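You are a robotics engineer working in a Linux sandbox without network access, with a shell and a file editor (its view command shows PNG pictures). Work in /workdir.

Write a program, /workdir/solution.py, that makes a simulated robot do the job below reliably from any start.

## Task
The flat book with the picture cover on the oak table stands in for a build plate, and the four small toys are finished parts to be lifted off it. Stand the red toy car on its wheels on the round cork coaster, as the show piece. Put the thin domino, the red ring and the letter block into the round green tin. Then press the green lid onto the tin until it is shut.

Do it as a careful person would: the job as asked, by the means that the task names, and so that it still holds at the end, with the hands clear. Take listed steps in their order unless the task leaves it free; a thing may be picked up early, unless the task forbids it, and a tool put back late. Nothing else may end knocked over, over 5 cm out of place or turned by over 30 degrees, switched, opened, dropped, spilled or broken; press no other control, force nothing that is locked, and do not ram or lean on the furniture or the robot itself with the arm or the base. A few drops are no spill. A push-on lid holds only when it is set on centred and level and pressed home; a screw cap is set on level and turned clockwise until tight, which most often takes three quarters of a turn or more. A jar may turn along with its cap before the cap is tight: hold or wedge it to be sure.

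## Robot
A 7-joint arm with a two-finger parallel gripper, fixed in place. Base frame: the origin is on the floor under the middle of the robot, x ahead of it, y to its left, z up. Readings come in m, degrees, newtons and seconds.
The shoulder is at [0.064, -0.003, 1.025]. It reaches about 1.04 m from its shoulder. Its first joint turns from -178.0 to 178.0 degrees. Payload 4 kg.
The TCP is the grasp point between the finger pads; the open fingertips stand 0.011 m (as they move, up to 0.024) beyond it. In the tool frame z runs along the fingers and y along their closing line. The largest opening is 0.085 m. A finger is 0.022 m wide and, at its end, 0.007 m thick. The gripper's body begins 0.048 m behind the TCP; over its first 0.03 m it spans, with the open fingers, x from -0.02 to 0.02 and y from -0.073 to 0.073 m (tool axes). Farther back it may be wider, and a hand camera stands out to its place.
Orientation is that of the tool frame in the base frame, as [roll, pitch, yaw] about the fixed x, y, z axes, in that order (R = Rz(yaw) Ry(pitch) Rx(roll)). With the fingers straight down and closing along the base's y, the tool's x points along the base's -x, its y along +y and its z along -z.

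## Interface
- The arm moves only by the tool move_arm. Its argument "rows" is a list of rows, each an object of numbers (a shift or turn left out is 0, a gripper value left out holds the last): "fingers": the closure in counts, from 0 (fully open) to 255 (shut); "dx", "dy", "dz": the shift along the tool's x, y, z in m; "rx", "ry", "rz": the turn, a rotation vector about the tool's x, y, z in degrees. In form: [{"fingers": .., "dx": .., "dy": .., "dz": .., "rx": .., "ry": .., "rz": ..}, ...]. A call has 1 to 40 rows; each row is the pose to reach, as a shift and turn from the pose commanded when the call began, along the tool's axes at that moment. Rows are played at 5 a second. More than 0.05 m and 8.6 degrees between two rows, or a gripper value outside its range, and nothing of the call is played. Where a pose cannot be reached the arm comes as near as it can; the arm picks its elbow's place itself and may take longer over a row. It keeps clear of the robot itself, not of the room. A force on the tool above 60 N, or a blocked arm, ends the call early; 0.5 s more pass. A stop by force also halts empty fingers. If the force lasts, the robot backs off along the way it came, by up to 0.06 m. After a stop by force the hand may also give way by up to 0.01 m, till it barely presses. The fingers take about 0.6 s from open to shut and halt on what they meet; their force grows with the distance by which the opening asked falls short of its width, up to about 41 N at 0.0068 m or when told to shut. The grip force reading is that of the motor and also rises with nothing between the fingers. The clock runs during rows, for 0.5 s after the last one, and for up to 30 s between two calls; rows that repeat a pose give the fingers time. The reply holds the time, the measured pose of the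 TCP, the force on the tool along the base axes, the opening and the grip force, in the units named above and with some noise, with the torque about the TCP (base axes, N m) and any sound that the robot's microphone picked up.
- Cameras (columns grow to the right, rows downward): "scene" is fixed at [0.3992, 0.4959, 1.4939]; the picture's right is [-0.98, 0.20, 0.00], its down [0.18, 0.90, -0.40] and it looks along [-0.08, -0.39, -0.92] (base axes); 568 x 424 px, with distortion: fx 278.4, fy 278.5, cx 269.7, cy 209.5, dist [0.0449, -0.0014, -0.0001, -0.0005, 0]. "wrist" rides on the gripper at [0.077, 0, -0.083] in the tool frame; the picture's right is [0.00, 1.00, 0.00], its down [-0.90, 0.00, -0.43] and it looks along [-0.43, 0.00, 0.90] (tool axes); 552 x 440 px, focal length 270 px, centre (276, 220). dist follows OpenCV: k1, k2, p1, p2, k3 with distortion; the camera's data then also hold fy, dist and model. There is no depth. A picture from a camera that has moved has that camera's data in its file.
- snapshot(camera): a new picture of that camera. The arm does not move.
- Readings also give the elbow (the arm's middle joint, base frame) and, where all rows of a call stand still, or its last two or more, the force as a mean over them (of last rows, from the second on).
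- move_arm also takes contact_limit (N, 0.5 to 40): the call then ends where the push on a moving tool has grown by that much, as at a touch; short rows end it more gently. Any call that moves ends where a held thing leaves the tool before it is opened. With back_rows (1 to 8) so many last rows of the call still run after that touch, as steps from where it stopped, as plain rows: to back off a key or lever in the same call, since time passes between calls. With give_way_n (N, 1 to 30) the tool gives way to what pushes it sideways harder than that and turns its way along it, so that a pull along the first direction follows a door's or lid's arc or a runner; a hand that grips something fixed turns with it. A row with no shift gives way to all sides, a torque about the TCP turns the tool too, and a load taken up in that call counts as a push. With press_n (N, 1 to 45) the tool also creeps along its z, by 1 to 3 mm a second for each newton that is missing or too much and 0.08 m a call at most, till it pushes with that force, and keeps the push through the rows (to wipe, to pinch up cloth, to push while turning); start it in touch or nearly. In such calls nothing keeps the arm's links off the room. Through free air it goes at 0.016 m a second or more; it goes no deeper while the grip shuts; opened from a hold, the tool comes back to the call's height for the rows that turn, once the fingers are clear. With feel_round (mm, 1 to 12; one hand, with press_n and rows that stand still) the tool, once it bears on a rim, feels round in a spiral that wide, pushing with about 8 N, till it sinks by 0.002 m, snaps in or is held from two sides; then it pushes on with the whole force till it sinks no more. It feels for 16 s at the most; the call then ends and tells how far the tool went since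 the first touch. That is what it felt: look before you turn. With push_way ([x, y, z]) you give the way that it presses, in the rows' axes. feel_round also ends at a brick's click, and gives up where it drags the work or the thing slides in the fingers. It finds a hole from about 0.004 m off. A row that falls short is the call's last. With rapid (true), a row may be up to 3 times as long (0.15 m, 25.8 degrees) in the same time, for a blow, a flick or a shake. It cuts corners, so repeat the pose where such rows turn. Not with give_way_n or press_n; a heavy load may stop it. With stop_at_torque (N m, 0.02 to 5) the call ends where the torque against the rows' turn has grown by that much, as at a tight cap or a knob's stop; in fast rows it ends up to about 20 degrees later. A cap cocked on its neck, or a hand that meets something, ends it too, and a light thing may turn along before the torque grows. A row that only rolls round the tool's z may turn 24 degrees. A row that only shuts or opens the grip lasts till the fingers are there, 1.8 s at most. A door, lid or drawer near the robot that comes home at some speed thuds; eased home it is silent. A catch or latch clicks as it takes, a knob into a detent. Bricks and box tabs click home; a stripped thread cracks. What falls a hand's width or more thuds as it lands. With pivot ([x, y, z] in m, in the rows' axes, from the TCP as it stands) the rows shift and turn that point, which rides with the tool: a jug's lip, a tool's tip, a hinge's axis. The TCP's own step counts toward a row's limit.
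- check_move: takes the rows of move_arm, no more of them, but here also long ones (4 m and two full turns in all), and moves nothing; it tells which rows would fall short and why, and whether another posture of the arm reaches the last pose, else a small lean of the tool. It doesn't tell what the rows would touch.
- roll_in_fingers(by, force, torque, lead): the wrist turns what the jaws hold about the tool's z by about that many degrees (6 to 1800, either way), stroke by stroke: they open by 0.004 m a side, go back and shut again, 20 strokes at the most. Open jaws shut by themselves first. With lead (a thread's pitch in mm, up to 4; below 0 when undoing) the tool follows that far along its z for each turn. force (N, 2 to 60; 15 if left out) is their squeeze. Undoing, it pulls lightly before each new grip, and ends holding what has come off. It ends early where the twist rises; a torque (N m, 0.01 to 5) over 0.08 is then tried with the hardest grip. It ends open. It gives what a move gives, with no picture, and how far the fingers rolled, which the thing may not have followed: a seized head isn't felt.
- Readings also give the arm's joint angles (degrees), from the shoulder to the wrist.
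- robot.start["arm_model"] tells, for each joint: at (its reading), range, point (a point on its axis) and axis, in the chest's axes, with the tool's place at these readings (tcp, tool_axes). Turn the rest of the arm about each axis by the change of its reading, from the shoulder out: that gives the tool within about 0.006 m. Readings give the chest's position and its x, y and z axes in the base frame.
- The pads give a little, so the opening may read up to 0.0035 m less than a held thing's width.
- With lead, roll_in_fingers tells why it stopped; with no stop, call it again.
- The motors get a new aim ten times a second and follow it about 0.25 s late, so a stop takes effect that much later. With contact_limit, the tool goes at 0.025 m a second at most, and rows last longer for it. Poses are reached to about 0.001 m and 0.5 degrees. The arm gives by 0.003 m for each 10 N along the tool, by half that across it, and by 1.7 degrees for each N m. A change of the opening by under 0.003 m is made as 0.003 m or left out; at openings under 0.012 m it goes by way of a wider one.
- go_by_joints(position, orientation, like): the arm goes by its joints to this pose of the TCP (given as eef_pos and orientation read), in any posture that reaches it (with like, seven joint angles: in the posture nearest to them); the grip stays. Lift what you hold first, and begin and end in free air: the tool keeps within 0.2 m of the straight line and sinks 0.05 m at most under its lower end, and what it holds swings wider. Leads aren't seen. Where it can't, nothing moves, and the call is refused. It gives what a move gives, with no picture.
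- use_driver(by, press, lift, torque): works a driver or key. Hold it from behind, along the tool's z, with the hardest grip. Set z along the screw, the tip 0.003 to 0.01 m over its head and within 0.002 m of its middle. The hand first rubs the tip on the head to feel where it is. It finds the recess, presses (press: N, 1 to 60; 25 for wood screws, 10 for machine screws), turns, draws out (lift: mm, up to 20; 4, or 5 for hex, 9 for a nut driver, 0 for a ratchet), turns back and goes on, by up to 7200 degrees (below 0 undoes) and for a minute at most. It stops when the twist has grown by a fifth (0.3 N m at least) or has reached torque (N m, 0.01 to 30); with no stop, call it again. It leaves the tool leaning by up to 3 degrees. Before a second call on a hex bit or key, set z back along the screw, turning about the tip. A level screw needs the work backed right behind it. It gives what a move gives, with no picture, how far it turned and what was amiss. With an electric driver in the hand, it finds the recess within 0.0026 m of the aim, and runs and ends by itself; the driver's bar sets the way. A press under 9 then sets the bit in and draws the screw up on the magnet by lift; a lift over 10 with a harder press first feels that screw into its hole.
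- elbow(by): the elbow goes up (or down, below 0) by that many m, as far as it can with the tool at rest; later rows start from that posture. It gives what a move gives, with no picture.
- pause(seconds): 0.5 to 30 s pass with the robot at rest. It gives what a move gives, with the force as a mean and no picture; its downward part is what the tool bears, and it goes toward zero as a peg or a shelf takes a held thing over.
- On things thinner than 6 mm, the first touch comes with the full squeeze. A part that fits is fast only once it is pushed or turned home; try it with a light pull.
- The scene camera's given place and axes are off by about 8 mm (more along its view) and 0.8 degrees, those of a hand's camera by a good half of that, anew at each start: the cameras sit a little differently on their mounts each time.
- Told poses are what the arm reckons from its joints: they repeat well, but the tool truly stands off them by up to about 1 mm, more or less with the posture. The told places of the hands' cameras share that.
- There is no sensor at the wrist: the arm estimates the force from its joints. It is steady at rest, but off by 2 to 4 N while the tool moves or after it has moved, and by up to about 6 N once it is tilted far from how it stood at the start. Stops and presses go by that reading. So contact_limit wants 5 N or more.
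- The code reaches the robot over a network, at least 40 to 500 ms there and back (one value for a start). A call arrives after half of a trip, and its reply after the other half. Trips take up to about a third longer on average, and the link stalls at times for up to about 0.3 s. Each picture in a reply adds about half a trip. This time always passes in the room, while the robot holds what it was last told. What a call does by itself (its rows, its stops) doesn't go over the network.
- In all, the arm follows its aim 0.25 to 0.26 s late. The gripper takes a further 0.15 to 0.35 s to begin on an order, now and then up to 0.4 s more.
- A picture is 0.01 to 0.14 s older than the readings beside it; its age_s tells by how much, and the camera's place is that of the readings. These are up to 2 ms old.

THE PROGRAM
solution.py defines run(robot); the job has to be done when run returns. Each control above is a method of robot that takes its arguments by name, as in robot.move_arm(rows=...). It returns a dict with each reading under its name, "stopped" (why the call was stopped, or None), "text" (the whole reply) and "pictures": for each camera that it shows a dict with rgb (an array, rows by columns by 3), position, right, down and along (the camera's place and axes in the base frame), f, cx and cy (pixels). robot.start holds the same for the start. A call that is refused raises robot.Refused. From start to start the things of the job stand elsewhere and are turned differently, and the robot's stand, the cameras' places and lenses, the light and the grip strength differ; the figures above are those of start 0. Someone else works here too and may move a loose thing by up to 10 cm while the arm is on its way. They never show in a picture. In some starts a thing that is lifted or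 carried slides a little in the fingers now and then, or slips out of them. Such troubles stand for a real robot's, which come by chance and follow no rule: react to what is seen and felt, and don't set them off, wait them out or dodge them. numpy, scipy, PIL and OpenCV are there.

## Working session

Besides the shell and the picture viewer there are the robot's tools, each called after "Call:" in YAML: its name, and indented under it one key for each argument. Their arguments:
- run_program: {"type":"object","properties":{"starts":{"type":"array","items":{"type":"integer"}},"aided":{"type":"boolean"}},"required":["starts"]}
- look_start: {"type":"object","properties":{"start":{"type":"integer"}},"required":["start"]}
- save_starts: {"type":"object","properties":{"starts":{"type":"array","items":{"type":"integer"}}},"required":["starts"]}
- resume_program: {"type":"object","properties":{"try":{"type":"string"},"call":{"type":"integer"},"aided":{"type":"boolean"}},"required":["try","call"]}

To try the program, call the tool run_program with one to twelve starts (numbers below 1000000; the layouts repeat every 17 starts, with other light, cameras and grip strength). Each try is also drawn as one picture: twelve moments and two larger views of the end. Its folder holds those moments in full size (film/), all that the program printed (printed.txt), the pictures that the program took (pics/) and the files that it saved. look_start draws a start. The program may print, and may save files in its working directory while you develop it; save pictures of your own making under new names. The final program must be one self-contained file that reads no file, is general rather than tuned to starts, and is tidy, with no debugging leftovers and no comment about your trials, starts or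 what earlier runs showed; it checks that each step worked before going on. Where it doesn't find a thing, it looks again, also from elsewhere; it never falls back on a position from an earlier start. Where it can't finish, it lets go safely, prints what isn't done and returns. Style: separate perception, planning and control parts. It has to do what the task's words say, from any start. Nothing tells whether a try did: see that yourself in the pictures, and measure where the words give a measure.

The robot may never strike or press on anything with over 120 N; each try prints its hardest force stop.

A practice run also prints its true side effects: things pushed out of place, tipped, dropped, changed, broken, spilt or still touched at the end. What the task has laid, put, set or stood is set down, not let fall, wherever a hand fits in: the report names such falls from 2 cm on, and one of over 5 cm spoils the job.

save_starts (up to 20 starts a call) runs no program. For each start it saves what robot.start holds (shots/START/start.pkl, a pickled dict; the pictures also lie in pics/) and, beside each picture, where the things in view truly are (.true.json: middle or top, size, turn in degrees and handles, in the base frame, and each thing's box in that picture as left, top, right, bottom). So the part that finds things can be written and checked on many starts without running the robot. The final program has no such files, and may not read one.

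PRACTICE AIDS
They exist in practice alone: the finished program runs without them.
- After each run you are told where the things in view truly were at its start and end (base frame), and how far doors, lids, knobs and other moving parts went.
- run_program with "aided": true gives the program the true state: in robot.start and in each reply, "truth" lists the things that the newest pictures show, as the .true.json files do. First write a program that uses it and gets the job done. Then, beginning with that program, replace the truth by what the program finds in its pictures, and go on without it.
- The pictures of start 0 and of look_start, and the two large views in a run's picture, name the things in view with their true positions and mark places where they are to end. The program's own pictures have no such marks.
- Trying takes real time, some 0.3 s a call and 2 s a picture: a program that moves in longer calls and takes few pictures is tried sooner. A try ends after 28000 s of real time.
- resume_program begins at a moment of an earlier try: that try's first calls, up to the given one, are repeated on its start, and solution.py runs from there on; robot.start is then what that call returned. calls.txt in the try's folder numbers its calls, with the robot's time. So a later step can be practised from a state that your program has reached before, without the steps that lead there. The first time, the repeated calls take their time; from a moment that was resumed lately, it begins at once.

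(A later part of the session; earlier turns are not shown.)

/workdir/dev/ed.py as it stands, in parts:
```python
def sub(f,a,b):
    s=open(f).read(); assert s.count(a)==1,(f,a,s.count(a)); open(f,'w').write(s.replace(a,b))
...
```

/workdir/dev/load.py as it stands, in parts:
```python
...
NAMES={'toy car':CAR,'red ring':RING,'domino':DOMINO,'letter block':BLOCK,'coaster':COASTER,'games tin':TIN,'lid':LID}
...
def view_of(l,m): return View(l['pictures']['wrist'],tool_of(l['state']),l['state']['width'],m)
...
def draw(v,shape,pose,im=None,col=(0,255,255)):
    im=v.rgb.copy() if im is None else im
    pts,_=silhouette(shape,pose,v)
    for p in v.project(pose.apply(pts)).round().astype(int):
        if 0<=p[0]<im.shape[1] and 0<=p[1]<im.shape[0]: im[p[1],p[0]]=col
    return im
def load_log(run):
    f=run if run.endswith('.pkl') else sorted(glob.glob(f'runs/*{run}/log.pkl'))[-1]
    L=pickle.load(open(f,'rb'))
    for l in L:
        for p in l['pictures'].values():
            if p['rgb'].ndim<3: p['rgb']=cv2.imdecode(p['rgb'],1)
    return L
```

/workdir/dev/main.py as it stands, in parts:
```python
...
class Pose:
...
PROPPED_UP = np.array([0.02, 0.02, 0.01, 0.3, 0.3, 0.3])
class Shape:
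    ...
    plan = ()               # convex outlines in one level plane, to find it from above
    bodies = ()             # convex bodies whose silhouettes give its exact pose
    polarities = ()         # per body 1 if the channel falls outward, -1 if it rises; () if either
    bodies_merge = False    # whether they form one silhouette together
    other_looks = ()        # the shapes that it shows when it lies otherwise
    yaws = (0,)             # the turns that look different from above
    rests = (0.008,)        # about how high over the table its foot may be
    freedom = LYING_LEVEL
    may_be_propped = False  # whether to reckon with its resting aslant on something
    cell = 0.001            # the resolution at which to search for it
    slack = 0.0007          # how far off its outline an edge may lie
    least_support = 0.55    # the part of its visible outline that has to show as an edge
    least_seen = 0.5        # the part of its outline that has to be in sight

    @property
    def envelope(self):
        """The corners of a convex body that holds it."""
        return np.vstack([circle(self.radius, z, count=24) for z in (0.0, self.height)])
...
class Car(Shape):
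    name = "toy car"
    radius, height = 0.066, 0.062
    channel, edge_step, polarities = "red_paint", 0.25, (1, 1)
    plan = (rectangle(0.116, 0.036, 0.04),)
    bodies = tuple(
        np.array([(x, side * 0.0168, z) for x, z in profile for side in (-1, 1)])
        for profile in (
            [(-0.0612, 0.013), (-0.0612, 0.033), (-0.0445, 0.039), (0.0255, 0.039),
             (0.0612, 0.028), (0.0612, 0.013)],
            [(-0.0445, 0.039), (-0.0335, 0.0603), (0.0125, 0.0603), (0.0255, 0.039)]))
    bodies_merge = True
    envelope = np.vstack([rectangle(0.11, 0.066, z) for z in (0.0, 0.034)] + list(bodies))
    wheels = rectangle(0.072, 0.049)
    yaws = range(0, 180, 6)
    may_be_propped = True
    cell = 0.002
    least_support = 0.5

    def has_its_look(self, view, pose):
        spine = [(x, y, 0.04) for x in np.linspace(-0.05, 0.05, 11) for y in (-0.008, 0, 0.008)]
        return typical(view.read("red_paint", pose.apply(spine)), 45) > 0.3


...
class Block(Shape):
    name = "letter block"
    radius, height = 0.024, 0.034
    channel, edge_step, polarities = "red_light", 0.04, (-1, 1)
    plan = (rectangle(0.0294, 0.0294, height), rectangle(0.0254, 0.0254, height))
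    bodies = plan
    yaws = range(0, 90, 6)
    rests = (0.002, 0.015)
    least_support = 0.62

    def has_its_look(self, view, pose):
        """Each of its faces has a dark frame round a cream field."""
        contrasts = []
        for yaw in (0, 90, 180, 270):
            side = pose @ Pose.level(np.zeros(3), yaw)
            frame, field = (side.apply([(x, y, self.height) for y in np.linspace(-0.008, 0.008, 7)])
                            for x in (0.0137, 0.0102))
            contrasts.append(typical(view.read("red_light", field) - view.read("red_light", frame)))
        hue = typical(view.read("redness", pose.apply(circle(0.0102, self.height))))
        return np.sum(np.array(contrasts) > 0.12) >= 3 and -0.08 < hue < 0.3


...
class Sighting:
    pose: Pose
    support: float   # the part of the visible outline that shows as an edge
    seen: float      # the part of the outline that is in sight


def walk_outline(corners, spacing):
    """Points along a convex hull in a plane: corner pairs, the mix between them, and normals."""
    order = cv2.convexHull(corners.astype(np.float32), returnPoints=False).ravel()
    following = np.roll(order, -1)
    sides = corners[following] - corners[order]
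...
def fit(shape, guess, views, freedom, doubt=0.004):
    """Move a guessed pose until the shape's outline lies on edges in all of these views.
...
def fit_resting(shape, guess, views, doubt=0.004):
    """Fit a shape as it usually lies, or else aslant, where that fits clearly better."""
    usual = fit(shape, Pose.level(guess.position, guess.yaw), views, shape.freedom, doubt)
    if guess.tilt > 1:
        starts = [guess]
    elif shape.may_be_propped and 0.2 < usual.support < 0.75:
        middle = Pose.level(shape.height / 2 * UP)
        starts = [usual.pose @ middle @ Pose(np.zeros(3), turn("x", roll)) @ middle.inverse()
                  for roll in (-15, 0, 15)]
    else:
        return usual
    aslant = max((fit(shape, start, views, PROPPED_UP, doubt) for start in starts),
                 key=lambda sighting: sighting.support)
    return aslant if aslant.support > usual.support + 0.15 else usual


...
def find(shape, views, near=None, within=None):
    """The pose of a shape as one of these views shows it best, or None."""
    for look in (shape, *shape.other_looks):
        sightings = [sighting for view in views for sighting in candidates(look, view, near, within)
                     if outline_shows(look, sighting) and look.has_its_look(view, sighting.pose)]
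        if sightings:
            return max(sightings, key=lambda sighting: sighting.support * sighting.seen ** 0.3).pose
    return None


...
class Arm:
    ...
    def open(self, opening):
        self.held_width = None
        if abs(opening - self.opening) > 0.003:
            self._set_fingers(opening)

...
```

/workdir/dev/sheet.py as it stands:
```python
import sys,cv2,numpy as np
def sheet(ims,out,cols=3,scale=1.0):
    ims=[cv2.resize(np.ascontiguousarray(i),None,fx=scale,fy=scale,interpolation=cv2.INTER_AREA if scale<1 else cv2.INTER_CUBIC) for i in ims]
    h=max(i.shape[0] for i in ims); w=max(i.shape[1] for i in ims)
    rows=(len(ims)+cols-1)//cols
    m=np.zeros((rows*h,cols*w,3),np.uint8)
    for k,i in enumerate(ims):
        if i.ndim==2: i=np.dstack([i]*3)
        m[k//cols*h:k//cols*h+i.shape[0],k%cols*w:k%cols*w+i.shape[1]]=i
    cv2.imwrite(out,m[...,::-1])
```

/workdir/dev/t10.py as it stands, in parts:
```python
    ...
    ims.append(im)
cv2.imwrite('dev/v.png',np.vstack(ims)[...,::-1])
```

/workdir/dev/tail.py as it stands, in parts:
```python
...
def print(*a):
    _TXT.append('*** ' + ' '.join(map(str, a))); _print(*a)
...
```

```bash
cd /workdir && cat src/e_job.py; cat dev/build.sh dev/ed.py dev/t15.py dev/drop.py
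```

```text
# ======================================================================================
# The job
# ======================================================================================

TOYS = (DOMINO, RING, BLOCK)
HOVER = 0.05        # the height over a grasp or a set-down from which the hand takes a last look
NEARBY = 0.13       # how far from its last place a thing is sought first
SLIDE = 0.014       # how much lower than it was gripped a thing may come to hang
TOUCH, BUMP = 5, 8  # the forces that end a creeping and a careful move
TRIES = 6


@dataclass(frozen=True, eq=False)
class Load:
    shape: Shape
    grip: Pose      # the thing's pose in the tool's frame
    origin: Pose    # the tool's pose when it took the thing


class Job:
    def __init__(self, robot):
        self.planner = Planner(robot.start)
        self.arm = Arm(robot, self.planner)
        self.mount_error = np.zeros(6)
        self.places = {}            # where each thing that is not in the hand was last seen
        self.failed_headings = {shape: [] for shape in HOLDS}
        self.contents = {}          # the poses of the toys in the tin, from the middle of its foot
        self.fallen = set()         # the things that have fallen and not been set down since
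        self.load = None
        self.lid_origin = None      # the tool's pose when it took the lid off the table
        self.is_calibrated = False

    # ---- Moving and looking

    def travel(self, goal, tolerance=ROUGHLY):
        """Go to a pose over the things on the table."""
        hang, girth, pace = HAND_HANG, HAND_GIRTH, BRISK
        if self.load:
            body = (self.arm.tool @ self.load.grip).apply(self.load.shape.envelope)
            hang = max(hang, self.arm.tool.position[2] - body[:, 2].min())
            girth, pace = max(girth, self.load.shape.radius + 0.02), STEADY
        *corners, end = route(self.arm.tool, goal, self.places, hang, girth)
        for corner in corners:
            self.arm.move(corner, pace)
        self.arm.move(end, pace, tolerance)

    def look(self):
        return View(self.arm.picture(), self.arm.tool, self.arm.opening, self.mount_error)

    def look_past_load(self):
        view = self.look()
        if self.load:
            for sag in (0.0, SLIDE):
                held = (self.arm.tool @ self.load.grip).raised(-sag)
                view.hide(held.apply(self.load.shape.envelope))
        return view

    def look_from(self, viewpoint):
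        """Take a picture from a viewpoint, or from as near to it as the arm gets."""
        def reaches(goal):
            with suppress(OutOfReach):
                self.travel(goal)
                return True
            return False

        if (not reaches(viewpoint) or self.arm.is_wound_up) and not self.load:
            rest = self.planner.resting_pose(viewpoint.position)
            reaches(self.arm.tool.raised(rest.position[2] - self.arm.tool.position[2]))
            self.arm.unfold(rest)
            reaches(viewpoint)
        return self.look_past_load()

    def spot(self, shape, views, near=None, within=NEARBY):
        """Find a thing in these views and note its place; returns the pose or None."""
        pose = find(shape, views, near, within)
        if pose is not None:
            self.places[shape] = pose
        return pose

    def locate(self, shape):
        """Look for a thing from one viewpoint after another; returns its pose and the view."""
        for viewpoint in self.planner.search_views(shape, self.places.get(shape)):
            view = self.look_from(viewpoint)
            if shape is COASTER and CAR in self.places:
                view.hide(self.places[CAR].apply(CAR.envelope))
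            pose = self.spot(shape, [view])
            if pose is not None:
                return pose, view
        raise Setback(f"the {shape.name} is nowhere to be seen")

    def place_of(self, shape):
        return self.places.get(shape) or self.locate(shape)[0]

    def approach(self, shape, hand_for):
        """Go to hand_for(the thing's pose), and follow the thing until it is seen to stay."""
        pose = self.place_of(shape)
        for _ in range(TRIES):
            self.travel(hand_for(pose))
            seen = self.spot(shape, [self.look_past_load()], pose.position) or self.locate(shape)[0]
            if is_same_place(shape, seen, pose):
                self.travel(hand_for(seen))
                return seen
            pose = seen
        raise Setback(f"the {shape.name} does not stay in one place")

    def has_moved(self, shape, pose, by):
        """Whether one more look shows the thing farther than that from this pose."""
        seen = self.spot(shape, [self.look_past_load()], pose.position)
        return seen is not None and level_distance(seen.position, pose.position) > by

    # ---- Taking and setting down

    def choose_grasp(self, shape, pose, least_lean):
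        others = {other: place for other, place in self.places.items() if other is not shape}
        return self.planner.grasp(shape, pose, others, least_lean, heading_of(self.arm.tool),
                                  self.failed_headings[shape])

    def measure(self, shape, least_lean):
        """Look at a thing from afar and from over its grasp; returns the pose that fits both."""
        for _ in range(TRIES):
            from_afar, far_view = self.locate(shape)
            self.travel(self.choose_grasp(shape, from_afar, least_lean).tool.raised(HOVER))
            close_view = self.look()
            seen = self.spot(shape, [close_view], from_afar.position)
            if seen and not is_same_place(shape, seen, from_afar):
                continue
            pose = refine(shape, seen or from_afar, [far_view, close_view]) or seen
            if pose and is_same_place(shape, pose, from_afar):
                self.places[shape] = pose
                return pose
            self.failed_headings[shape].append(heading_of(self.arm.tool))
        raise Setback(f"the {shape.name} can't be made out from close by")

    def pick(self, shape, least_lean=0):
        """Take a thing and lift it a little."""
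        self.arm.open(FULL_OPENING)
        pose = self.measure(shape, least_lean)
        grasp = self.choose_grasp(shape, pose, least_lean)
        self.arm.open(grasp.opening)
        self.travel(grasp.tool.raised(HOVER), EXACTLY)
        self.straddle(shape, grasp)
        if self.has_moved(shape, pose, by=0.012):
            raise Setback(f"the {shape.name} has moved")
        if not self.arm.grip(HOLDS[shape].width):
            self.failed_headings[shape].append(heading_of(grasp.tool))
            self.arm.open(grasp.opening)
            raise Setback(f"the fingers did not catch the {shape.name}")
        del self.places[shape]
        grip = grasp.tool.inverse() @ pose
        self.load = Load(shape, grip, self.arm.tool)
        self.arm.move(self.arm.tool.raised(0.03), 2 * CAREFUL)

    def straddle(self, shape, grasp):
        """Lower the open fingers round a thing. For a thin one they feel for what it lies on."""
        hold = HOLDS[shape]
        blocked = self.arm.feel_toward(grasp.tool.raised(0.005), CAREFUL, BUMP)
        depth = 0.012 if shape is DOMINO else 0.0
        if not blocked and self.arm.feel_toward(grasp.tool.raised(-depth), CREEPING, TOUCH):
            forward_swing = fingertip_reach(hold.width) - fingertip_reach(grasp.opening)
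            rise = self.arm.tool.position[2] + forward_swing + 0.001 - grasp.tool.position[2]
            blocked = rise > 0.006
            if not blocked:
                self.arm.move(grasp.tool.raised(rise), CAREFUL, EXACTLY)
        if blocked:
            self.failed_headings[shape].append(heading_of(grasp.tool))
            raise Setback(f"something is in the way of the fingers at the {shape.name}")

    def regard_load(self):
        """See how the held thing truly sits between the fingers."""
        shape, tool, view = self.load.shape, self.arm.tool, self.look()
        sighting = fit(shape, tool @ self.load.grip, [view], shape.freedom, doubt=0.01)
        if sighting.support >= shape.least_support:
            self.load = Load(shape, tool.inverse() @ sighting.pose, self.load.origin)

    def lower(self, goal):
        """Lower the load until it rests; returns how far over the goal the tool then is."""
        self.arm.move(Pose(at_height(goal.position, self.arm.tool.position[2]), goal.axes),
                      CAREFUL, EXACTLY)
        if not (self.arm.feel_toward(goal.raised(SLIDE), CAREFUL, BUMP)
                or self.arm.feel_toward(goal.raised(-0.02), CREEPING, TOUCH)):
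            raise Setback(f"the {self.load.shape.name} came to rest on nothing")
        return self.arm.tool.position[2] - goal.position[2]

    def release(self, rise):
        """Let go of the load where it rests and draw the hand straight up."""
        shape = self.load.shape
        self.places[shape] = self.arm.tool @ self.load.grip
        self.fallen.discard(shape)
        self.load = None
        self.arm.open(HOLDS[shape].width + HOLDS[shape].release)
        self.arm.move(self.arm.tool.raised(rise), STEADY)

    def recover(self):
        """After a setback, put back what is still held and bring the empty hand up."""
        if self.load and self.arm.held_width:
            self.arm.move(self.arm.tool.raised(0.02), CAREFUL)
            self.travel(self.load.origin.raised(0.03))
            self.lower(self.load.origin)
            self.release(0.03)
        if self.load:
            lost_at = (self.arm.tool @ self.load.grip).position
            self.places[self.load.shape] = Pose.level(at_height(lost_at, TABLE_TOP + 0.015))
            if lost_at[2] > TABLE_TOP + 0.02:
                self.fallen.add(self.load.shape)
            self.load = None
        clear = TABLE_TOP + TIN.height + LID.height + HAND_HANG
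        self.arm.move(self.arm.tool.raised(max(0.01, clear - self.arm.tool.position[2])), STEADY)

    # ---- The steps, and the checks of their results

    def survey(self):
        """Look over the table, learn how the camera sits on the hand, and find the things."""
        viewpoints = self.planner.overviews()
        self.arm.unfold(viewpoints[0])
        overviews = [self.look_from(viewpoint) for viewpoint in viewpoints]
        car = self.spot(CAR, overviews) or self.locate(CAR)[0]
        close_views = [self.look_from(viewpoint)
                       for viewpoint in self.planner.calibration_views(car.position)]
        self.mount_error, matches = estimate_mount_error(overviews + close_views)
        self.is_calibrated = matches >= 80
        for shape in (TIN, LID, COASTER):
            self.spot(shape, overviews)
        for toy in TOYS:
            self.spot(toy, close_views, car.position, 0.22)

    def stand_car(self):
        def on_coaster(coaster):
            return self.planner.set_down_pose(coaster.position + COASTER.height * UP, self.load.grip)

        def short_of_coaster(coaster):
            back = -0.11 * level_vector(self.planner.azimuth(coaster.position))
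            return on_coaster(coaster).shifted(back).raised(HOVER)

        self.pick(CAR, self.planner.lean_to_reach(self.place_of(COASTER).position))
        for _ in range(TRIES):
            coaster = self.approach(COASTER, short_of_coaster)
            self.travel(on_coaster(coaster).raised(0.025))
            if not self.has_moved(COASTER, coaster, by=0.006):
                break
        if self.lower(on_coaster(coaster)) > SLIDE + 0.004:
            raise Setback("something is in the way over the coaster")
        self.release(0.06)

    def car_is_standing(self):
        self.arm.open(FULL_OPENING)
        car, view = self.locate(CAR)
        view.hide(car.apply(CAR.envelope))
        return stands_on_coaster(car, self.spot(COASTER, [view]) or self.locate(COASTER)[0])

    def stow(self, toy):
        def in_slot(tin):
            return self.planner.slot_pose(toy, tin, self.load.grip, self.contents)

        over_rim = TIN.height + 0.02
        self.place_of(TIN)
        self.pick(toy)
        tin = self.approach(TIN, lambda tin: in_slot(tin).raised(over_rim))
        self.arm.move(in_slot(tin).raised(0.035), STEADY)
        if self.lower(in_slot(tin)) > 0.03:
            raise Setback("something is in the way in the tin")
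        self.release(over_rim)

    def is_stowed(self, toy):
        self.arm.open(FULL_OPENING)
        pose, view = self.locate(toy)
        tin = self.spot(TIN, [view]) or self.locate(TIN)[0]
        if lies_in_tin(pose, tin):
            self.contents[toy] = pose.shifted(-tin.position)
        return toy in self.contents

    def shut_tin(self):
        self.arm.open(FULL_OPENING)
        is_covered = self.lid_origin is not None and covers(self.locate(LID)[0], self.places[TIN])
        tin = self.places[TIN] if is_covered else self.locate(TIN)[0]
        self.pick(LID)
        if is_covered:
            self.load = replace(self.load, origin=self.lid_origin)
        self.lid_origin = self.load.origin
        self.seat_lid(tin)
        self.press_lid()
        self.release(0.06)

    def seat_lid(self, tin):
        """Lower the lid over the rim. Where it lands on the rim, try a little to each side."""
        for offset in (np.zeros(3), *circle(0.0025, count=6)):
            seat = tin.position + offset + LID.seat * UP
            self.travel(self.planner.set_down_pose(seat, self.load.grip).raised(0.035))
            self.regard_load()
            gap = self.lower(self.planner.set_down_pose(seat, self.load.grip))
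            if gap < 0.005 or self.arm.heard_snap:
                return
        raise Setback("the lid does not slip over the rim")

    def press_lid(self):
        """Press harder and harder until the lid has snapped home, then ease off."""
        for force in (15, 28, 42):
            self.arm.press_down(force)
            if self.arm.heard_snap:
                break
        self.arm.press_down(4)
        if not self.arm.heard_snap:
            raise Setback("the lid does not snap home")

    def tin_is_shut(self):
        self.arm.open(FULL_OPENING)
        return self.arm.heard_snap and sits_on_tin(self.locate(LID)[0], self.places[TIN])

    def accomplish(self, act, is_done):
        """Act until the check finds the step done; returns whether it came to that."""
        for _ in range(TRIES):
            self.survive(act)
            if self.survive(is_done):
                return True
        return False

    def survive(self, action):
        """Returns the action's result, or None after recovering from a setback."""
        for recovery in (None, *[self.recover] * 3):
            try:
                return recovery() if recovery else action()
            except Setback as setback:
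                print(f"Setback: {setback}.")
        return None

    def withdraw(self):
        self.survive(self.recover)
        self.survive(partial(self.travel, self.planner.overviews()[1]))


def run(robot):
    job = Job(robot)
    steps = [("surveying the table", job.survey, lambda: job.is_calibrated),
             ("standing the car on the coaster", job.stand_car, job.car_is_standing),
             *[(f"putting the {toy.name} into the tin", partial(job.stow, toy),
                partial(job.is_stowed, toy)) for toy in TOYS],
             ("shutting the tin", job.shut_tin, job.tin_is_shut)]
    for index, (_, act, is_done) in enumerate(steps):
        if not job.accomplish(act, is_done):
            print("Not done: " + "; ".join(name for name, _, _ in steps[index:]) + ".")
            break
    else:
        if job.survive(job.car_is_standing) or job.accomplish(job.stand_car, job.car_is_standing):
            print("Done: the car stands on the coaster, and the toys are in the shut tin.")
        else:
            print("Not done: the car no longer stands on the coaster.")
    for shape in job.fallen:
        print(f"The {shape.name} slipped from the fingers and lies where it fell.")
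    job.withdraw()
#!/bin/bash
cd /workdir
cat src/[a-e]_*.py > dev/main.py
if [ "$1" = final ]; then cp dev/main.py solution.py; else cat dev/main.py dev/tail.py $1 > solution.py; fi
python -c "import solution" && wc -l solution.py
def sub(f,a,b):
    s=open(f).read(); assert s.count(a)==1,(f,a,s.count(a)); open(f,'w').write(s.replace(a,b))
H,P,C,D,J='src/a_head.py','src/b_perc.py','src/c_plan.py','src/d_ctrl.py','src/e_job.py'
from load import *
for run,name,sh in (('023_start53','toy car',CAR),('023_start51','lid',LID),('023_start57','lid',LID),('016_start12','lid',LID),('017_start12','lid',LID)):
  print(run)
  for i,l in enumerate(load_log(run)[:24 if sh is CAR else 99]):
    T=truth_of(l)
    for n,near,w,p in l.get('finds',[]):
        if n==name and sh in T and T[sh][1]>3:
            v=view_of(l,l['mount']); t=time.time()
            C=sorted(candidates(sh,v,near,w),key=lambda s:-s.support)[:2]
            print(i,l['tag'][-24:],'ttilt',T[sh][1],*[f"| {((s.pose.apply([0,0,{CAR:.036,LID:.017}[sh]])-T[sh][0].apply([0,0,{CAR:.036,LID:.017}[sh]]))*1000).round(1)} tilt {s.pose.tilt:.0f} yaw {s.pose.yaw:.0f} sup {s.support:.2f}" for s in C],f'{time.time()-t:.1f}s')

# ---- practice only: let go of each thing once, at an awkward spot on its way ----
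MODE = 'edge'
_dropped, _rng = set(), []
_play = Arm._play
def _thing(name):
    for l in _LOG[::-1]:
        for t in l['truth']:
            if t['name'] == name and 'size' in t: return t
def _new_play(self, goal, pace, **options):
    job = _JOB[0]
    if not _rng: _rng.append(np.random.default_rng(int(np.asarray(self.robot.start['pictures']['wrist']['rgb']).sum()) % 100000))
    rng = _rng[0]
    if job.load and job.load.shape not in _dropped and level_distance(goal.position, self.tool.position) > 0.06:
        shape = job.load.shape
        poses = self.planner.steps(self.tool, goal, 0.002)
        feet = np.array([(p @ job.load.grip).position for p in poses])
        if MODE == 'edge' and shape is not LID:
            b = _thing('book'); half = np.array(b['size'][:2]) / 2
            local = (feet - b['centre']) @ turn('z', b['yaw'])
            out = (abs(local[:, :2]) - half).max(axis=1)
            hit = out > rng.uniform(-0.004, 0.6 * shape.radius)
        elif shape is CAR:
            hit = np.array([min(level_distance(f, job.places[t].position) for t in TOYS if t in job.places) for f in feet]) < rng.uniform(0.03, 0.07)
        else:
            hit = np.array([level_distance(f, job.places[TIN].position) for f in feet]) < TIN.radius + rng.uniform(0.1, 1.0) * shape.radius
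        if hit.any():
            _dropped.add(shape)
            _play(self, poses[hit.argmax()], pace)
            print('DROP', shape.name, feet[hit.argmax()].round(3))
            self.held_width = None
            self._set_fingers(HOLDS[shape].width + 0.015); self._set_fingers(0)
            raise Slip('let go for practice')
    return _play(self, goal, pace, **options)
Arm._play = _new_play
TRIES = 4
```

```bash
cd /workdir && sed -n 245,266p src/b_perc.py; cat dev/bench.py dev/load.py dev/tail.py dev/summ.py; ls runs | tail -30; nproc
```

```text
    yaws = range(0, 180, 6)
    slack = 0.001
    least_support, least_seen = 0.82, 0.8

    def has_its_look(self, view, pose):
        face = pose.apply([(x, y, self.height) for x in np.linspace(-0.02, 0.02, 11)
                           for y in np.linspace(-0.008, 0.008, 5)])
        redness, blueness, brightness = (
            view.read(channel, face) for channel in ("redness", "blueness", "brightness"))
        return (-0.06 < typical(redness) < 0.14 and -0.45 < typical(blueness) < 0.02
                and spread(blueness) < 0.17 and spread(brightness) < 0.3
                and typical(brightness, 5) > view.usual_brightness - 0.3)


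class Domino(Shape):
    name = "domino"
    radius, height = DominoBack.radius, DominoBack.height
    other_looks = (DominoBack(),)
    pips = np.array([(0.0113, 0.0), (0.0057, 0.0056), (0.0057, -0.0056), (0.0169, 0.0056),
                     (0.0169, -0.0056), (-0.0066, -0.0056), (-0.0178, 0.0056)]) * [1, -1]
    channel, edge_step, polarities = "brightness", 0.04, (1,) + (-1,) * len(pips)
    plan = (rectangle(0.047, 0.0232, height), *(circle(0.0017, 0.008, pip, 12) for pip in pips))
from load import *
from multiprocessing import Pool
import main
# usage: bench.py shapes [logs...]; runs the search over whole pictures and compares with the truth
M=pickle.load(open('dev/mounts.pkl','rb'))
sel=sys.argv[1].split(','); LOGS=sys.argv[2:] or sorted(M)
def work(f):
    L=load_log(f); out=[]; last={}
    for i,l in enumerate(L):
        if 'wrist' not in l['pictures']: continue
        m=M[f] if f in M else L[-1]['mount']; T=truth_of(l); last.update(T)
        for n,sh in NAMES.items():
            if not any(s in n for s in sel): continue
            v=view_of(l,m); tool=tool_of(l['state'])
            for o,(p,_) in T.items():
                held=o in HOLDS and l['state']['finger_force']>10 and abs(l['state']['width']-HOLDS[o].width)<0.004 and np.linalg.norm(p.position-tool.position)<0.07
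                if held and o is sh: v=None; break
                if held or (o is CAR and sh is COASTER): v.hide(p.apply(o.envelope))
            if v is None: continue
            near,within=v.field()
            if sh is DOMINO and within>0.35: continue
            C=[s for s in main.candidates(sh,v,near,within)]
            p=last[sh][0] if sh in last else None
            per={CAR:180,DOMINO:180,BLOCK:90}.get(sh,1)
            rec=[(s.support,s.seen,bool(sh.has_its_look(v,s.pose)),outline_shows(sh,s) and bool(sh.has_its_look(v,s.pose)),p is not None and level_distance(s.pose.position,p.position)<(0.025 if sh not in(TIN,LID) else 0.012),None if p is None else np.r_[(s.pose.position-p.position)*1000,wrapped(s.pose.yaw-p.yaw,per)],(s.pose.position,s.pose.axes)) for s in C]
            vis=sh in T and outline_edges(sh,p,v,2)[3]>sh.least_seen+0.15 and level_distance(p.position,near)<within and not(sh is TIN and LID in T and T[LID][0].position[2]>0.8)
            out.append((n,f,i,l['tag'],vis,rec))
    return out
if __name__=='__main__':
    R=sum(Pool(2).map(work,LOGS),[]); pickle.dump(R,open('dev/res.pkl','wb'))
    for n in NAMES:
        r=[x for x in R if x[0]==n]
        if not r: continue
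        TP,FP,FN=[],[],[]
        for _,f,i,tag,vis,rec in r:
            cr=[c for c in rec if c[3]]; best=max(cr,key=lambda c:c[0]*c[1]**0.3,default=None)
            key=f.replace('runs/','').replace('/log.pkl','')+':'+str(i)
            if best and best[4]: TP.append((best,key))
            elif best: FP.append(f'{key}({best[0]:.2f},{best[1]:.2f})')
            elif vis:
                t=[c for c in rec if c[4]]; t=max(t,key=lambda c:c[0]) if t else None
                FN.append(key+(f"({t[0]:.2f}{'' if t[2] else 'L'})" if t else ''))
        e=np.array([b[5] for b,_ in TP]); xy=np.hypot(e[:,0],e[:,1])
        print(f'== {n}: TP {len(TP)} FP {len(FP)} FN {len(FN)} | xy med/p95 {np.median(xy):.1f}/{np.percentile(xy,95):.1f} z p5/50/95 {np.percentile(e[:,2],[5,50,95]).round(1)} yaw p95 {np.percentile(abs(e[:,3]),95):.1f} support p2/10 {np.percentile([b[0] for b,_ in TP],[2,10]).round(2)}')
        print('  FP',' '.join(FP[:14])); print('  FN',' '.join(FN[:22]))
        print('  big',' '.join(f'{k}({b[5].round(0).astype(int).tolist()})' for b,k in TP if np.hypot(*b[5][:2])>6 or abs(b[5][2])>10)[:400])
import pickle,sys,glob,time,types,os
sys.path.insert(0,'dev')
import numpy as np
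np.set_printoptions(suppress=True,linewidth=200,precision=4)
src=''.join(open(f).read() for f in sorted(glob.glob('src/[a-e]_*.py')))
open('dev/main.py','w').write(src)
from main import *
from sheet import sheet
NAMES={'toy car':CAR,'red ring':RING,'domino':DOMINO,'letter block':BLOCK,'coaster':COASTER,'games tin':TIN,'lid':LID}
def tool_of(s): return Pose(np.array(s['eef_pos']),Rotation.from_euler('xyz',s['orientation'],degrees=True).as_matrix())
def view_of(l,m): return View(l['pictures']['wrist'],tool_of(l['state']),l['state']['width'],m)
def truth_of(l):
    T={}
    for t in l.get('truth',[]):
        if t['name'] in NAMES and 'size' in t and not(t['name']=='lid' and t['size'][0]<0.19):
            sh=NAMES[t['name']]; top=t['foot_top_z'][1]
            z=t['centre'][2]-{'toy car':0.036,'red ring':0.011}.get(t['name'],sh.height/2)
            T[sh]=(Pose.level([t['centre'][0],t['centre'][1],z],t['yaw']),t['tilt'])
    return T
def draw(v,shape,pose,im=None,col=(0,255,255)):
    im=v.rgb.copy() if im is None else im
    pts,_=silhouette(shape,pose,v)
    for p in v.project(pose.apply(pts)).round().astype(int):
        if 0<=p[0]<im.shape[1] and 0<=p[1]<im.shape[0]: im[p[1],p[0]]=col
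    return im
def load_log(run):
    f=run if run.endswith('.pkl') else sorted(glob.glob(f'runs/*{run}/log.pkl'))[-1]
    L=pickle.load(open(f,'rb'))
    for l in L:
        for p in l['pictures'].values():
            if p['rgb'].ndim<3: p['rgb']=cv2.imdecode(p['rgb'],1)
    return L


# ---- development logging ----
import pickle, time, sys as _sys, traceback
_LOG, _TXT = [], []
class _Spy:
    def __init__(s, robot):
        s.r = robot; s.start = dict(robot.start); s.Refused = robot.Refused; s.last = robot.start
        if 'wrist' not in s.start.get('pictures', {}): s.start['pictures'] = robot.snapshot(camera='wrist')['pictures']
    def _tag(s):
        f = _sys._getframe(2); names = []
        while f:
            if isinstance(f.f_locals.get('self'), Job) and f.f_code.co_name not in ('survive', 'accomplish', 'look', 'look_past_load'):
                sh = f.f_locals.get('shape') or f.f_locals.get('toy')
                names.append(f.f_code.co_name + (':' + sh.name.split()[-1] if isinstance(sh, Shape) else ''))
            f = f.f_back
        return '>'.join(names[::-1])
    def __getattr__(s, name):
        def call(**kw):
            tag = s._tag()
            r = getattr(s.r, name)(**kw)
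            if name == 'snapshot':
                _LOG.append(dict(pictures={c: dict(p, rgb=cv2.imencode('.png', np.asarray(p['rgb']))[1]) for c, p in r['pictures'].items()}, truth=r.get('truth', []), state={k: v for k, v in s.last.items() if k not in ('pictures', 'truth')}, tag=tag, mount=_JOB[0].mount_error.copy()))
                _TXT.append(f'PIC {len(_LOG) - 1} {tag}')
            else:
                s.last = r
                ex = [l for l in r['text'].split('\n') if l.split(':')[0] not in ('clock', 'eef_pos', 'orientation', 'force', 'wrist_torque', 'width', 'finger_force', 'joint angles', 'elbow', 'chest position', 'chest axes', "joints allow a turn about the tool's z of")]
                t = Pose.of_tool(r)
                _TXT.append(f"{r['clock']:6.1f} {tag} n{len(kw.get('rows', []))} {' '.join(f'{k}={v}' for k, v in kw.items() if k in ('contact_limit', 'press_n', 'feel_round'))} p={r['eef_pos']} h={heading_of(t):.1f} t={t.tilt:.1f} F={r['force']} w={r['width']} {ex or ''}")
            return r
        return call
def _fmt(p): return 'None' if p is None else f'{p.position.round(4).tolist()} yaw {p.yaw:.1f} tilt {p.tilt:.1f}'
_NAMES = {CAR: 'toy car', RING: 'red ring', DOMINO: 'domino', BLOCK: 'letter block', COASTER: 'coaster', TIN: 'games tin', LID: 'lid'}
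def _truth(shape):
    for t in _LOG[-1]['truth']:
        if t['name'] == _NAMES.get(shape) and 'size' in t and not (shape is LID and t['size'][0] < 0.19):
            return np.array(t['centre']) - UP * {CAR: 0.036}.get(shape, shape.height / 2), t['yaw'], t['tilt']
def _err(shape, p):
    t = _truth(shape)
    if t is None: return ''
    if p is None: return f' TRUE {t[0].round(3).tolist()} {t[1]} {t[2]}'
    return f' err {((p.position - t[0]) * 1000).round(1).tolist()} tyaw {t[1]} ttilt {t[2]}'
_find, _fit, _init, _run, _print, _JOB = find, fit, Job.__init__, run, print, []
def find(shape, views, near=None, within=None):
    t = time.time(); p = _find(shape, views, near, within)
    _LOG[-1].setdefault('finds', []).append((shape.name, near, within, p and (p.position, p.axes)))
    _TXT.append(f'   find {shape.name} {_fmt(p)}{_err(shape, p)} ({time.time() - t:.1f}s)')
    return p
def fit(shape, guess, views, *a, **k):
    s = _fit(shape, guess, views, *a, **k)
    if isinstance(_sys._getframe(1).f_locals.get('self'), Job):
        _TXT.append(f'   fit{len(views)} {shape.name} {_fmt(s.pose)} sup {s.support:.2f} seen {s.seen:.2f} guess {_fmt(guess)}{_err(shape, s.pose)}')
    return s
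_refine = refine
def refine(shape, pose, views):
    p = _refine(shape, pose, views); _TXT.append(f'   fit2 {shape.name} {_fmt(p)} {"UNREFINED" if p is None else ""}{_err(shape, p)}')
    return p
def _new_init(self, robot):
    _JOB[:] = [self]; _init(self, robot)
Job.__init__ = _new_init
def print(*a):
    _TXT.append('*** ' + ' '.join(map(str, a))); _print(*a)
def run(robot):
    try:
        _run(_Spy(robot))
    except Exception:
        _TXT.append(traceback.format_exc()); raise
    finally:
        pickle.dump(_LOG, open('log.pkl', 'wb')); open('log.txt', 'w').write('\n'.join(_TXT) + '\n')
import sys,glob,re
# usage: summ.py prefix ; short account of each run's log
for f in sorted(glob.glob(f'runs/{sys.argv[1]}/log.txt')):
    L=open(f).read().split('\n'); pic='';out=[]
    for l in L:
        if l.startswith('PIC'): pic=l[4:]; continue
        if l.startswith('***') and 'Done:' not in l: out.append(f'  [{pic.split()[0]}] {l}')
        elif 'find' in l[:8] and ' None' in l and not re.search(r'(stand_car>has_moved|survey)',pic): out.append(f'  miss {pic} {l[8:60]}')
        elif 'heard' in l: out.append('  '+l.split()[1]+' '+re.sub('.*heard','heard',l))
        elif 'stopped' in l and 'as much as was asked' not in l or 'Error' in l or 'short' in l: out.append('  '+l[:330])
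        m=re.search(r'err \[(.*?)\]',l)
        if m and 'survey' not in pic:
            e=[float(x) for x in m.group(1).split(',')]
            if (e[0]**2+e[1]**2)**.5>(2.2 if 'fit' in l[:8] else 5) or abs(e[2])>(4 if 'fit' in l[:8] else 9): out.append(f'  off {pic} {l[3:22]} {e}')
    print(f.split('/')[1],'pics',pic.split()[0]); print('\n'.join(out))
008_start9
009_start11
010_start11
011_start12
012_start12
013_start12
014_start12
015_start12
016_start12
017_start12
018_start12
019_start12
020_start12
021_start12
022_start34
022_start36
022_start37
022_start38
022_start39
022_start40
022_start41
022_start42
022_start43
022_start45
022_start48
022_start50
023_start51
023_start53
023_start55
023_start57
2
```

```bash
cd /workdir && python - <<'E'
import sys; sys.path.insert(0,'dev')
from ed import *
sub(P,"    may_be_propped = False  # whether to reckon with its resting aslant on something\n","    most_tilt = 0           # by how much it may rest aslant on something\n")
sub(P,"    may_be_propped = True\n    cell = 0.002\n","    most_tilt = 24\n    cell = 0.002\n")
sub(P,"    may_be_propped = True\n    cell, slack","    most_tilt = 35\n    cell, slack")
sub(P,"    rests = (0.002, 0.015)\n","")
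sub(P,"""    seen: float      # the part of the outline that is in sight
""","""    seen: float      # the part of the outline that is in sight

    @property
    def merit(self):
        \"\"\"How well it fits. A pose aslant is rare and fits more easily, so it counts for less.\"\"\"
        return (self.support - (0.15 if self.pose.tilt > 6 else 0.0)) * self.seen ** 0.3
""")
sub(P,"elif shape.may_be_propped and 0.2","elif shape.most_tilt and 0.2")
sub(P,"""    aslant = max((fit(shape, start, views, PROPPED_UP, doubt) for start in starts),
                 key=lambda sighting: sighting.support)
    return aslant if aslant.support > usual.support + 0.15 else usual
""","""    aslant = [fit(shape, start, views, PROPPED_UP, doubt) for start in starts]
    return max([usual] + [sighting for sighting in aslant
                          if 6 < sighting.pose.tilt < shape.most_tilt and sighting.support > 0.65],
               key=lambda sighting: sighting.merit)
""")
sub(P,"key=lambda sighting: sighting.support * sighting.seen ** 0.3).pose","key=lambda sighting: sighting.merit).pose")
sub(P,"    if guess.tilt > 1:\n","    if guess.tilt > 6:\n")
E
python dev/t15.py 2>&1 | cut -c1-200; cat > dev/tiltcount.py <<'E'
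from load import *
R=pickle.load(open('dev/res.pkl','rb'))
n=0
for name,f,i,tag,vis,rec in R:
    cr=[c for c in rec if c[3]]
    if not cr: continue
    b=max(cr,key=lambda c:(c[0]-0.15*(Pose(*c[6]).tilt>6))*c[1]**.3)
    n+=1
    if Pose(*b[6]).tilt>4: print(name,f,i,tag[-30:],f'sup {b[0]:.2f} tilt {Pose(*b[6]).tilt:.0f}',[round(c[0],2) for c in cr],b[5].round(0))
print(n)
E
sed -i 's/key=lambda c:c\[0\]\*c\[1\]\*\*0.3/key=lambda c:(c[0]-0.15*(Pose(*c[6]).tilt>6))*c[1]**0.3/' dev/bench.py
(time timeout 500 python dev/bench.py car runs/022_start3*/log.pkl) 2>&1 | cut -c1-400; python dev/tiltcount.py
```

```text
023_start53
10 ing>locate:car>look_from ttilt 17 | [ 0.5 -0.3 -0.2] tilt 16 yaw 38 sup 0.83 | [ 2.4 -4.8  1.9] tilt 0 yaw -141 sup 0.44 0.7s
11 ing>locate:car>look_from ttilt 17 | [ 0.2 -0.6  0.7] tilt 16 yaw 38 sup 0.80 | [ 1.3 -3.  -1.1] tilt 0 yaw -144 sup 0.40 0.7s
12 ing>locate:car>look_from ttilt 17 | [ 0.6 -0.8 -0.1] tilt 17 yaw 38 sup 0.78 | [ 3.5 -2.8  4.9] tilt 0 yaw -144 sup 0.45 0.6s
13 ing>locate:car>look_from ttilt 17 | [ 0.1 -0.1 -0.6] tilt 16 yaw 38 sup 0.84 | [ 2.5 -4.2 -2.5] tilt 0 yaw -140 sup 0.56 0.7s
15 car>locate:car>look_from ttilt 17 | [ 0.4 -0.3 -0.5] tilt 16 yaw 38 sup 0.83 | [ 1.6 -3.8  1.2] tilt 0 yaw -141 sup 0.54 0.5s
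16 car>pick:car>measure:car ttilt 17 | [ 0.5 -0.1 -0.3] tilt 17 yaw 38 sup 0.72 | [ 1.7 -3.8  2.3] tilt 0 yaw -142 sup 0.41 0.5s
17 car>locate:car>look_from ttilt 17 | [ 0.2  0.  -0.6] tilt 16 yaw 38 sup 0.85 | [ 1.5 -3.6  0.7] tilt 0 yaw -141 sup 0.54 0.5s
18 car>pick:car>measure:car ttilt 17 | [ 0.3  0.  -0.4] tilt 17 yaw 38 sup 0.74 | [ 1.4 -3.5  2.3] tilt 0 yaw -142 sup 0.40 0.5s
19 car>locate:car>look_from ttilt 17 | [ 0.4 -0.1 -0.6] tilt 16 yaw 38 sup 0.86 | [ 1.7 -3.7  0.9] tilt 0 yaw -141 sup 0.52 0.5s
20 car>pick:car>measure:car ttilt 17 | [ 0.2 -0.1 -0.1] tilt 17 yaw 38 sup 0.76 | [ 1.5 -3.6  2.4] tilt 0 yaw -142 sup 0.45 0.5s
21 car>locate:car>look_from ttilt 17 | [ 0.5 -0.2 -0.5] tilt 16 yaw 38 sup 0.86 | [ 1.7 -3.9  0.9] tilt 0 yaw -141 sup 0.53 0.6s
22 car>pick:car>measure:car ttilt 17 | [ 0.1 -0.1 -0.4] tilt 17 yaw 38 sup 0.72 | [ 1.2 -3.8  2.4] tilt 0 yaw -142 sup 0.44 0.6s
23 ing>locate:car>look_from ttilt 17 | [ 0.6 -0.2 -0.8] tilt 16 yaw 38 sup 0.85 | [ 2.  -3.9  0.7] tilt 0 yaw -141 sup 0.52 0.7s
023_start51
53 tin>locate:lid>look_from ttilt 27 | [-25.2 -19.2   4.3] tilt 12 yaw -2 sup 0.99 | [-25.1 -19.3   4.9] tilt 12 yaw -2 sup 0.99 0.2s
54 lid>locate:lid>look_from ttilt 27 | [-0.1  0.3 -0.4] tilt 26 yaw -6 sup 0.99 | [-0.1  0.3 -0.4] tilt 26 yaw -1 sup 0.99 0.3s
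55 tin>pick:lid>measure:lid ttilt 27 | [0.4 1.8 1. ] tilt 28 yaw 9 sup 0.95 | [-0.2  1.4  1.4] tilt 27 yaw -12 sup 0.94 0.3s
56 n>pick:lid>has_moved:lid ttilt 27 | [-0.4  0.5  1.1] tilt 26 yaw 4 sup 0.96 | [0.  0.8 1.2] tilt 27 yaw -3 sup 0.96 0.6s
023_start57
52 tin>locate:lid>look_from ttilt 30 | [-21.9 -24.3   6.3] tilt 9 yaw 0 sup 0.99 | [-21.9 -24.3   6.3] tilt 9 yaw 6 sup 0.99 0.2s
53 lid>locate:lid>look_from ttilt 30 | [-19.9 -32.    0.8] tilt 26 yaw -0 sup 1.00 | [-19.8 -31.9   0.8] tilt 26 yaw -5 sup 1.00 0.2s
54 tin>pick:lid>measure:lid ttilt 30 | [-1.3 -0.3  0.5] tilt 30 yaw -5 sup 0.84 | [-1.3 -0.4  0.8] tilt 30 yaw 4 sup 0.82 0.2s
55 lid>locate:lid>look_from ttilt 30 | [-14.7 -27.4   3.1] tilt 18 yaw -4 sup 1.00 | [-14.7 -27.4   3.2] tilt 18 yaw -11 sup 0.99 0.2s
56 tin>pick:lid>measure:lid ttilt 30 | [ -6.5 -36.4   2.5] tilt 25 yaw 0 sup 0.99 | [ -6.6 -36.2   2.4] tilt 25 yaw -8 sup 0.98 0.5s
57 lid>locate:lid>look_from ttilt 30 | [-1.2  0.3 -0.5] tilt 29 yaw 2 sup 1.00 | [-1.5  0.3 -1.4] tilt 29 yaw 2 sup 1.00 0.2s
58 tin>pick:lid>measure:lid ttilt 30 | [0.1 1.2 0. ] tilt 31 yaw -8 sup 0.96 | [0.  1.2 0.1] tilt 31 yaw -15 sup 0.96 0.5s
59 n>pick:lid>has_moved:lid ttilt 30 | [0.  1.3 1.4] tilt 31 yaw -9 sup 0.98 | [-0.4  0.2  0.6] tilt 29 yaw -20 sup 0.95 0.5s
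016_start12
0 tin>locate:lid>look_from ttilt 30 | [-34.5 -25.    2.3] tilt 23 yaw 4 sup 0.98 | [-34.6 -25.    2.7] tilt 23 yaw -3 sup 0.98 0.2s
1 lid>locate:lid>look_from ttilt 30 | [ 1.1 -0.1 -0.3] tilt 30 yaw -5 sup 0.99 | [ 1.1 -0.1 -1.4] tilt 30 yaw -0 sup 0.98 0.2s
2 tin>pick:lid>measure:lid ttilt 30 | [1.  0.9 0.2] tilt 31 yaw -11 sup 1.00 | [1.  0.8 0. ] tilt 31 yaw 17 sup 1.00 0.3s
3 n>pick:lid>has_moved:lid ttilt 30 | [0.3 0.  0.4] tilt 30 yaw -5 sup 1.00 | [0.3 0.1 0.4] tilt 30 yaw 7 sup 1.00 0.4s
017_start12
0 tin>locate:lid>look_from ttilt 10 | [-13.4  -8.6   0.4] tilt 5 yaw -4 sup 1.00 | [-13.4  -8.6   0.6] tilt 5 yaw -0 sup 1.00 0.3s
1 lid>locate:lid>look_from ttilt 10 | [-3.3  0.   0.3] tilt 7 yaw -5 sup 1.00 | [-4.  -1.2  0.1] tilt 6 yaw -0 sup 1.00 0.3s
2 tin>pick:lid>measure:lid ttilt 10 | [-0.3  0.1 -0.4] tilt 10 yaw 2 sup 0.98 | [-0.3  0.1 -0.4] tilt 10 yaw -1 sup 0.98 0.2s
3 n>pick:lid>has_moved:lid ttilt 10 | [-0.1 -0.4 -0.2] tilt 9 yaw -20 sup 1.00 | [-0.1 -0.4 -0.2] tilt 9 yaw -4 sup 1.00 0.5s
== toy car: TP 50 FP 0 FN 1 | xy med/p95 0.8/2.8 z p5/50/95 [-5.2 -1.4  2.3] yaw p95 0.9 support p2/10 [0.63 0.67]
  FP 
  FN 022_start37:4(0.36)
  big 

real	0m40.782s
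user	1m5.369s
sys	0m0.519s
50
```

```bash
cd /workdir && (time timeout 560 python dev/bench.py car,lid runs/022_start4*/log.pkl) 2>&1 | cut -c1-400; python dev/tiltcount.py | cut -c1-200
```

```text
== toy car: TP 58 FP 0 FN 3 | xy med/p95 1.0/5.8 z p5/50/95 [-4.7 -1.7  2. ] yaw p95 1.0 support p2/10 [0.61 0.67]
  FP 
  FN 022_start40:4(0.32) 022_start41:1(0.43) 022_start43:13(0.43)
  big 022_start40:13([-13, -2, 2, 17]) 022_start41:25([1, -6, 3, 0]) 022_start43:14([-6, -9, -4, 4])
== lid: TP 45 FP 6 FN 0 | xy med/p95 1.3/5.2 z p5/50/95 [-4.7 -1.1  1.2] yaw p95 0.4 support p2/10 [0.93 0.98]
  FP 022_start40:0(1.00,1.00) 022_start40:19(0.69,0.66) 022_start40:24(0.68,0.67) 022_start45:0(1.00,1.00) 022_start45:3(0.68,0.43) 022_start48:0(1.00,1.00)
  FN 
  big 022_start41:2([2, -7, 0, 0])

real	0m56.294s
user	1m48.134s
sys	0m1.396s
toy car runs/022_start43/log.pkl 14 domino>locate:domino>look_from sup 0.66 tilt 13 [0.66] [-6. -9. -4.  4.]
109
```

```bash
cd /workdir && cat > dev/t16.py <<'E'
from load import *
R=pickle.load(open('dev/res.pkl','rb'))
ims=[]
for name,f,i,tag,vis,rec in R:
    key=f.replace('runs/','').replace('/log.pkl','')+':'+str(i)
    if (name=='lid' and key in '022_start40:0 022_start40:19 022_start40:24 022_start45:0 022_start45:3 022_start48:0'.split()) or (name=='toy car' and key in ('022_start43:14','022_start40:13')):
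        cr=[c for c in rec if c[3]]
        b=max(cr,key=lambda c:(c[0]-0.15*(Pose(*c[6]).tilt>6))*c[1]**.3)
        L=load_log(f); v=view_of(L[i],L[-1]['mount']); p=Pose(*b[6])
        print(key,name,tag,p.position,round(p.tilt,1),b[5], [(t['name'],t.get('centre')) for t in L[i]['truth'] if t['name']=='lid'])
        ims.append(draw(v,NAMES[name],p))
im=np.vstack([np.hstack(ims[:4]),np.hstack(ims[4:8])])
cv2.imwrite('dev/v.png',cv2.resize(im,None,fx=0.75,fy=0.75)[...,::-1])
E
python dev/t16.py
```

```text
022_start40:0 lid survey>look_from [0.6716 0.1133 0.755 ] 0.3 None []
022_start40:13 toy car stow:domino>pick:domino>measure:domino>locate:domino>look_from [0.3192 0.6361 0.768 ] 0.0 [-12.8164  -1.9423   2.0187  17.0346] [('lid', [0.67, 0.11, 0.777])]
022_start40:19 lid stow:domino>pick:domino>measure:domino [ 0.3555 -0.1407  0.7492] 1.2 [-314.4954 -250.6764  -10.8253   -0.4754] [('lid', [0.67, 0.11, 0.777])]
022_start40:24 lid stow:domino>pick:domino>measure:domino [ 0.3552 -0.14    0.7492] 1.8 [-314.8159 -249.9973  -10.7624    0.2235] [('lid', [0.67, 0.11, 0.777])]
022_start43:14 toy car stow:domino>pick:domino>measure:domino>locate:domino>look_from [0.541  0.5279 0.7621] 13.0 [-5.9706 -9.095  -3.8647  3.9128] [('lid', [0.72, 0.06, 0.777])]
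022_start45:0 lid survey>look_from [0.7712 0.0612 0.757 ] 0.2 None []
022_start45:3 lid survey>look_from [ 0.4941 -0.0652  0.7556] 1.7 [-275.8526 -125.2322   -4.3763   -0.2158] [('lid', [0.77, 0.06, 0.777])]
022_start48:0 lid survey>look_from [0.7716 0.0618 0.7551] 0.4 None []
```

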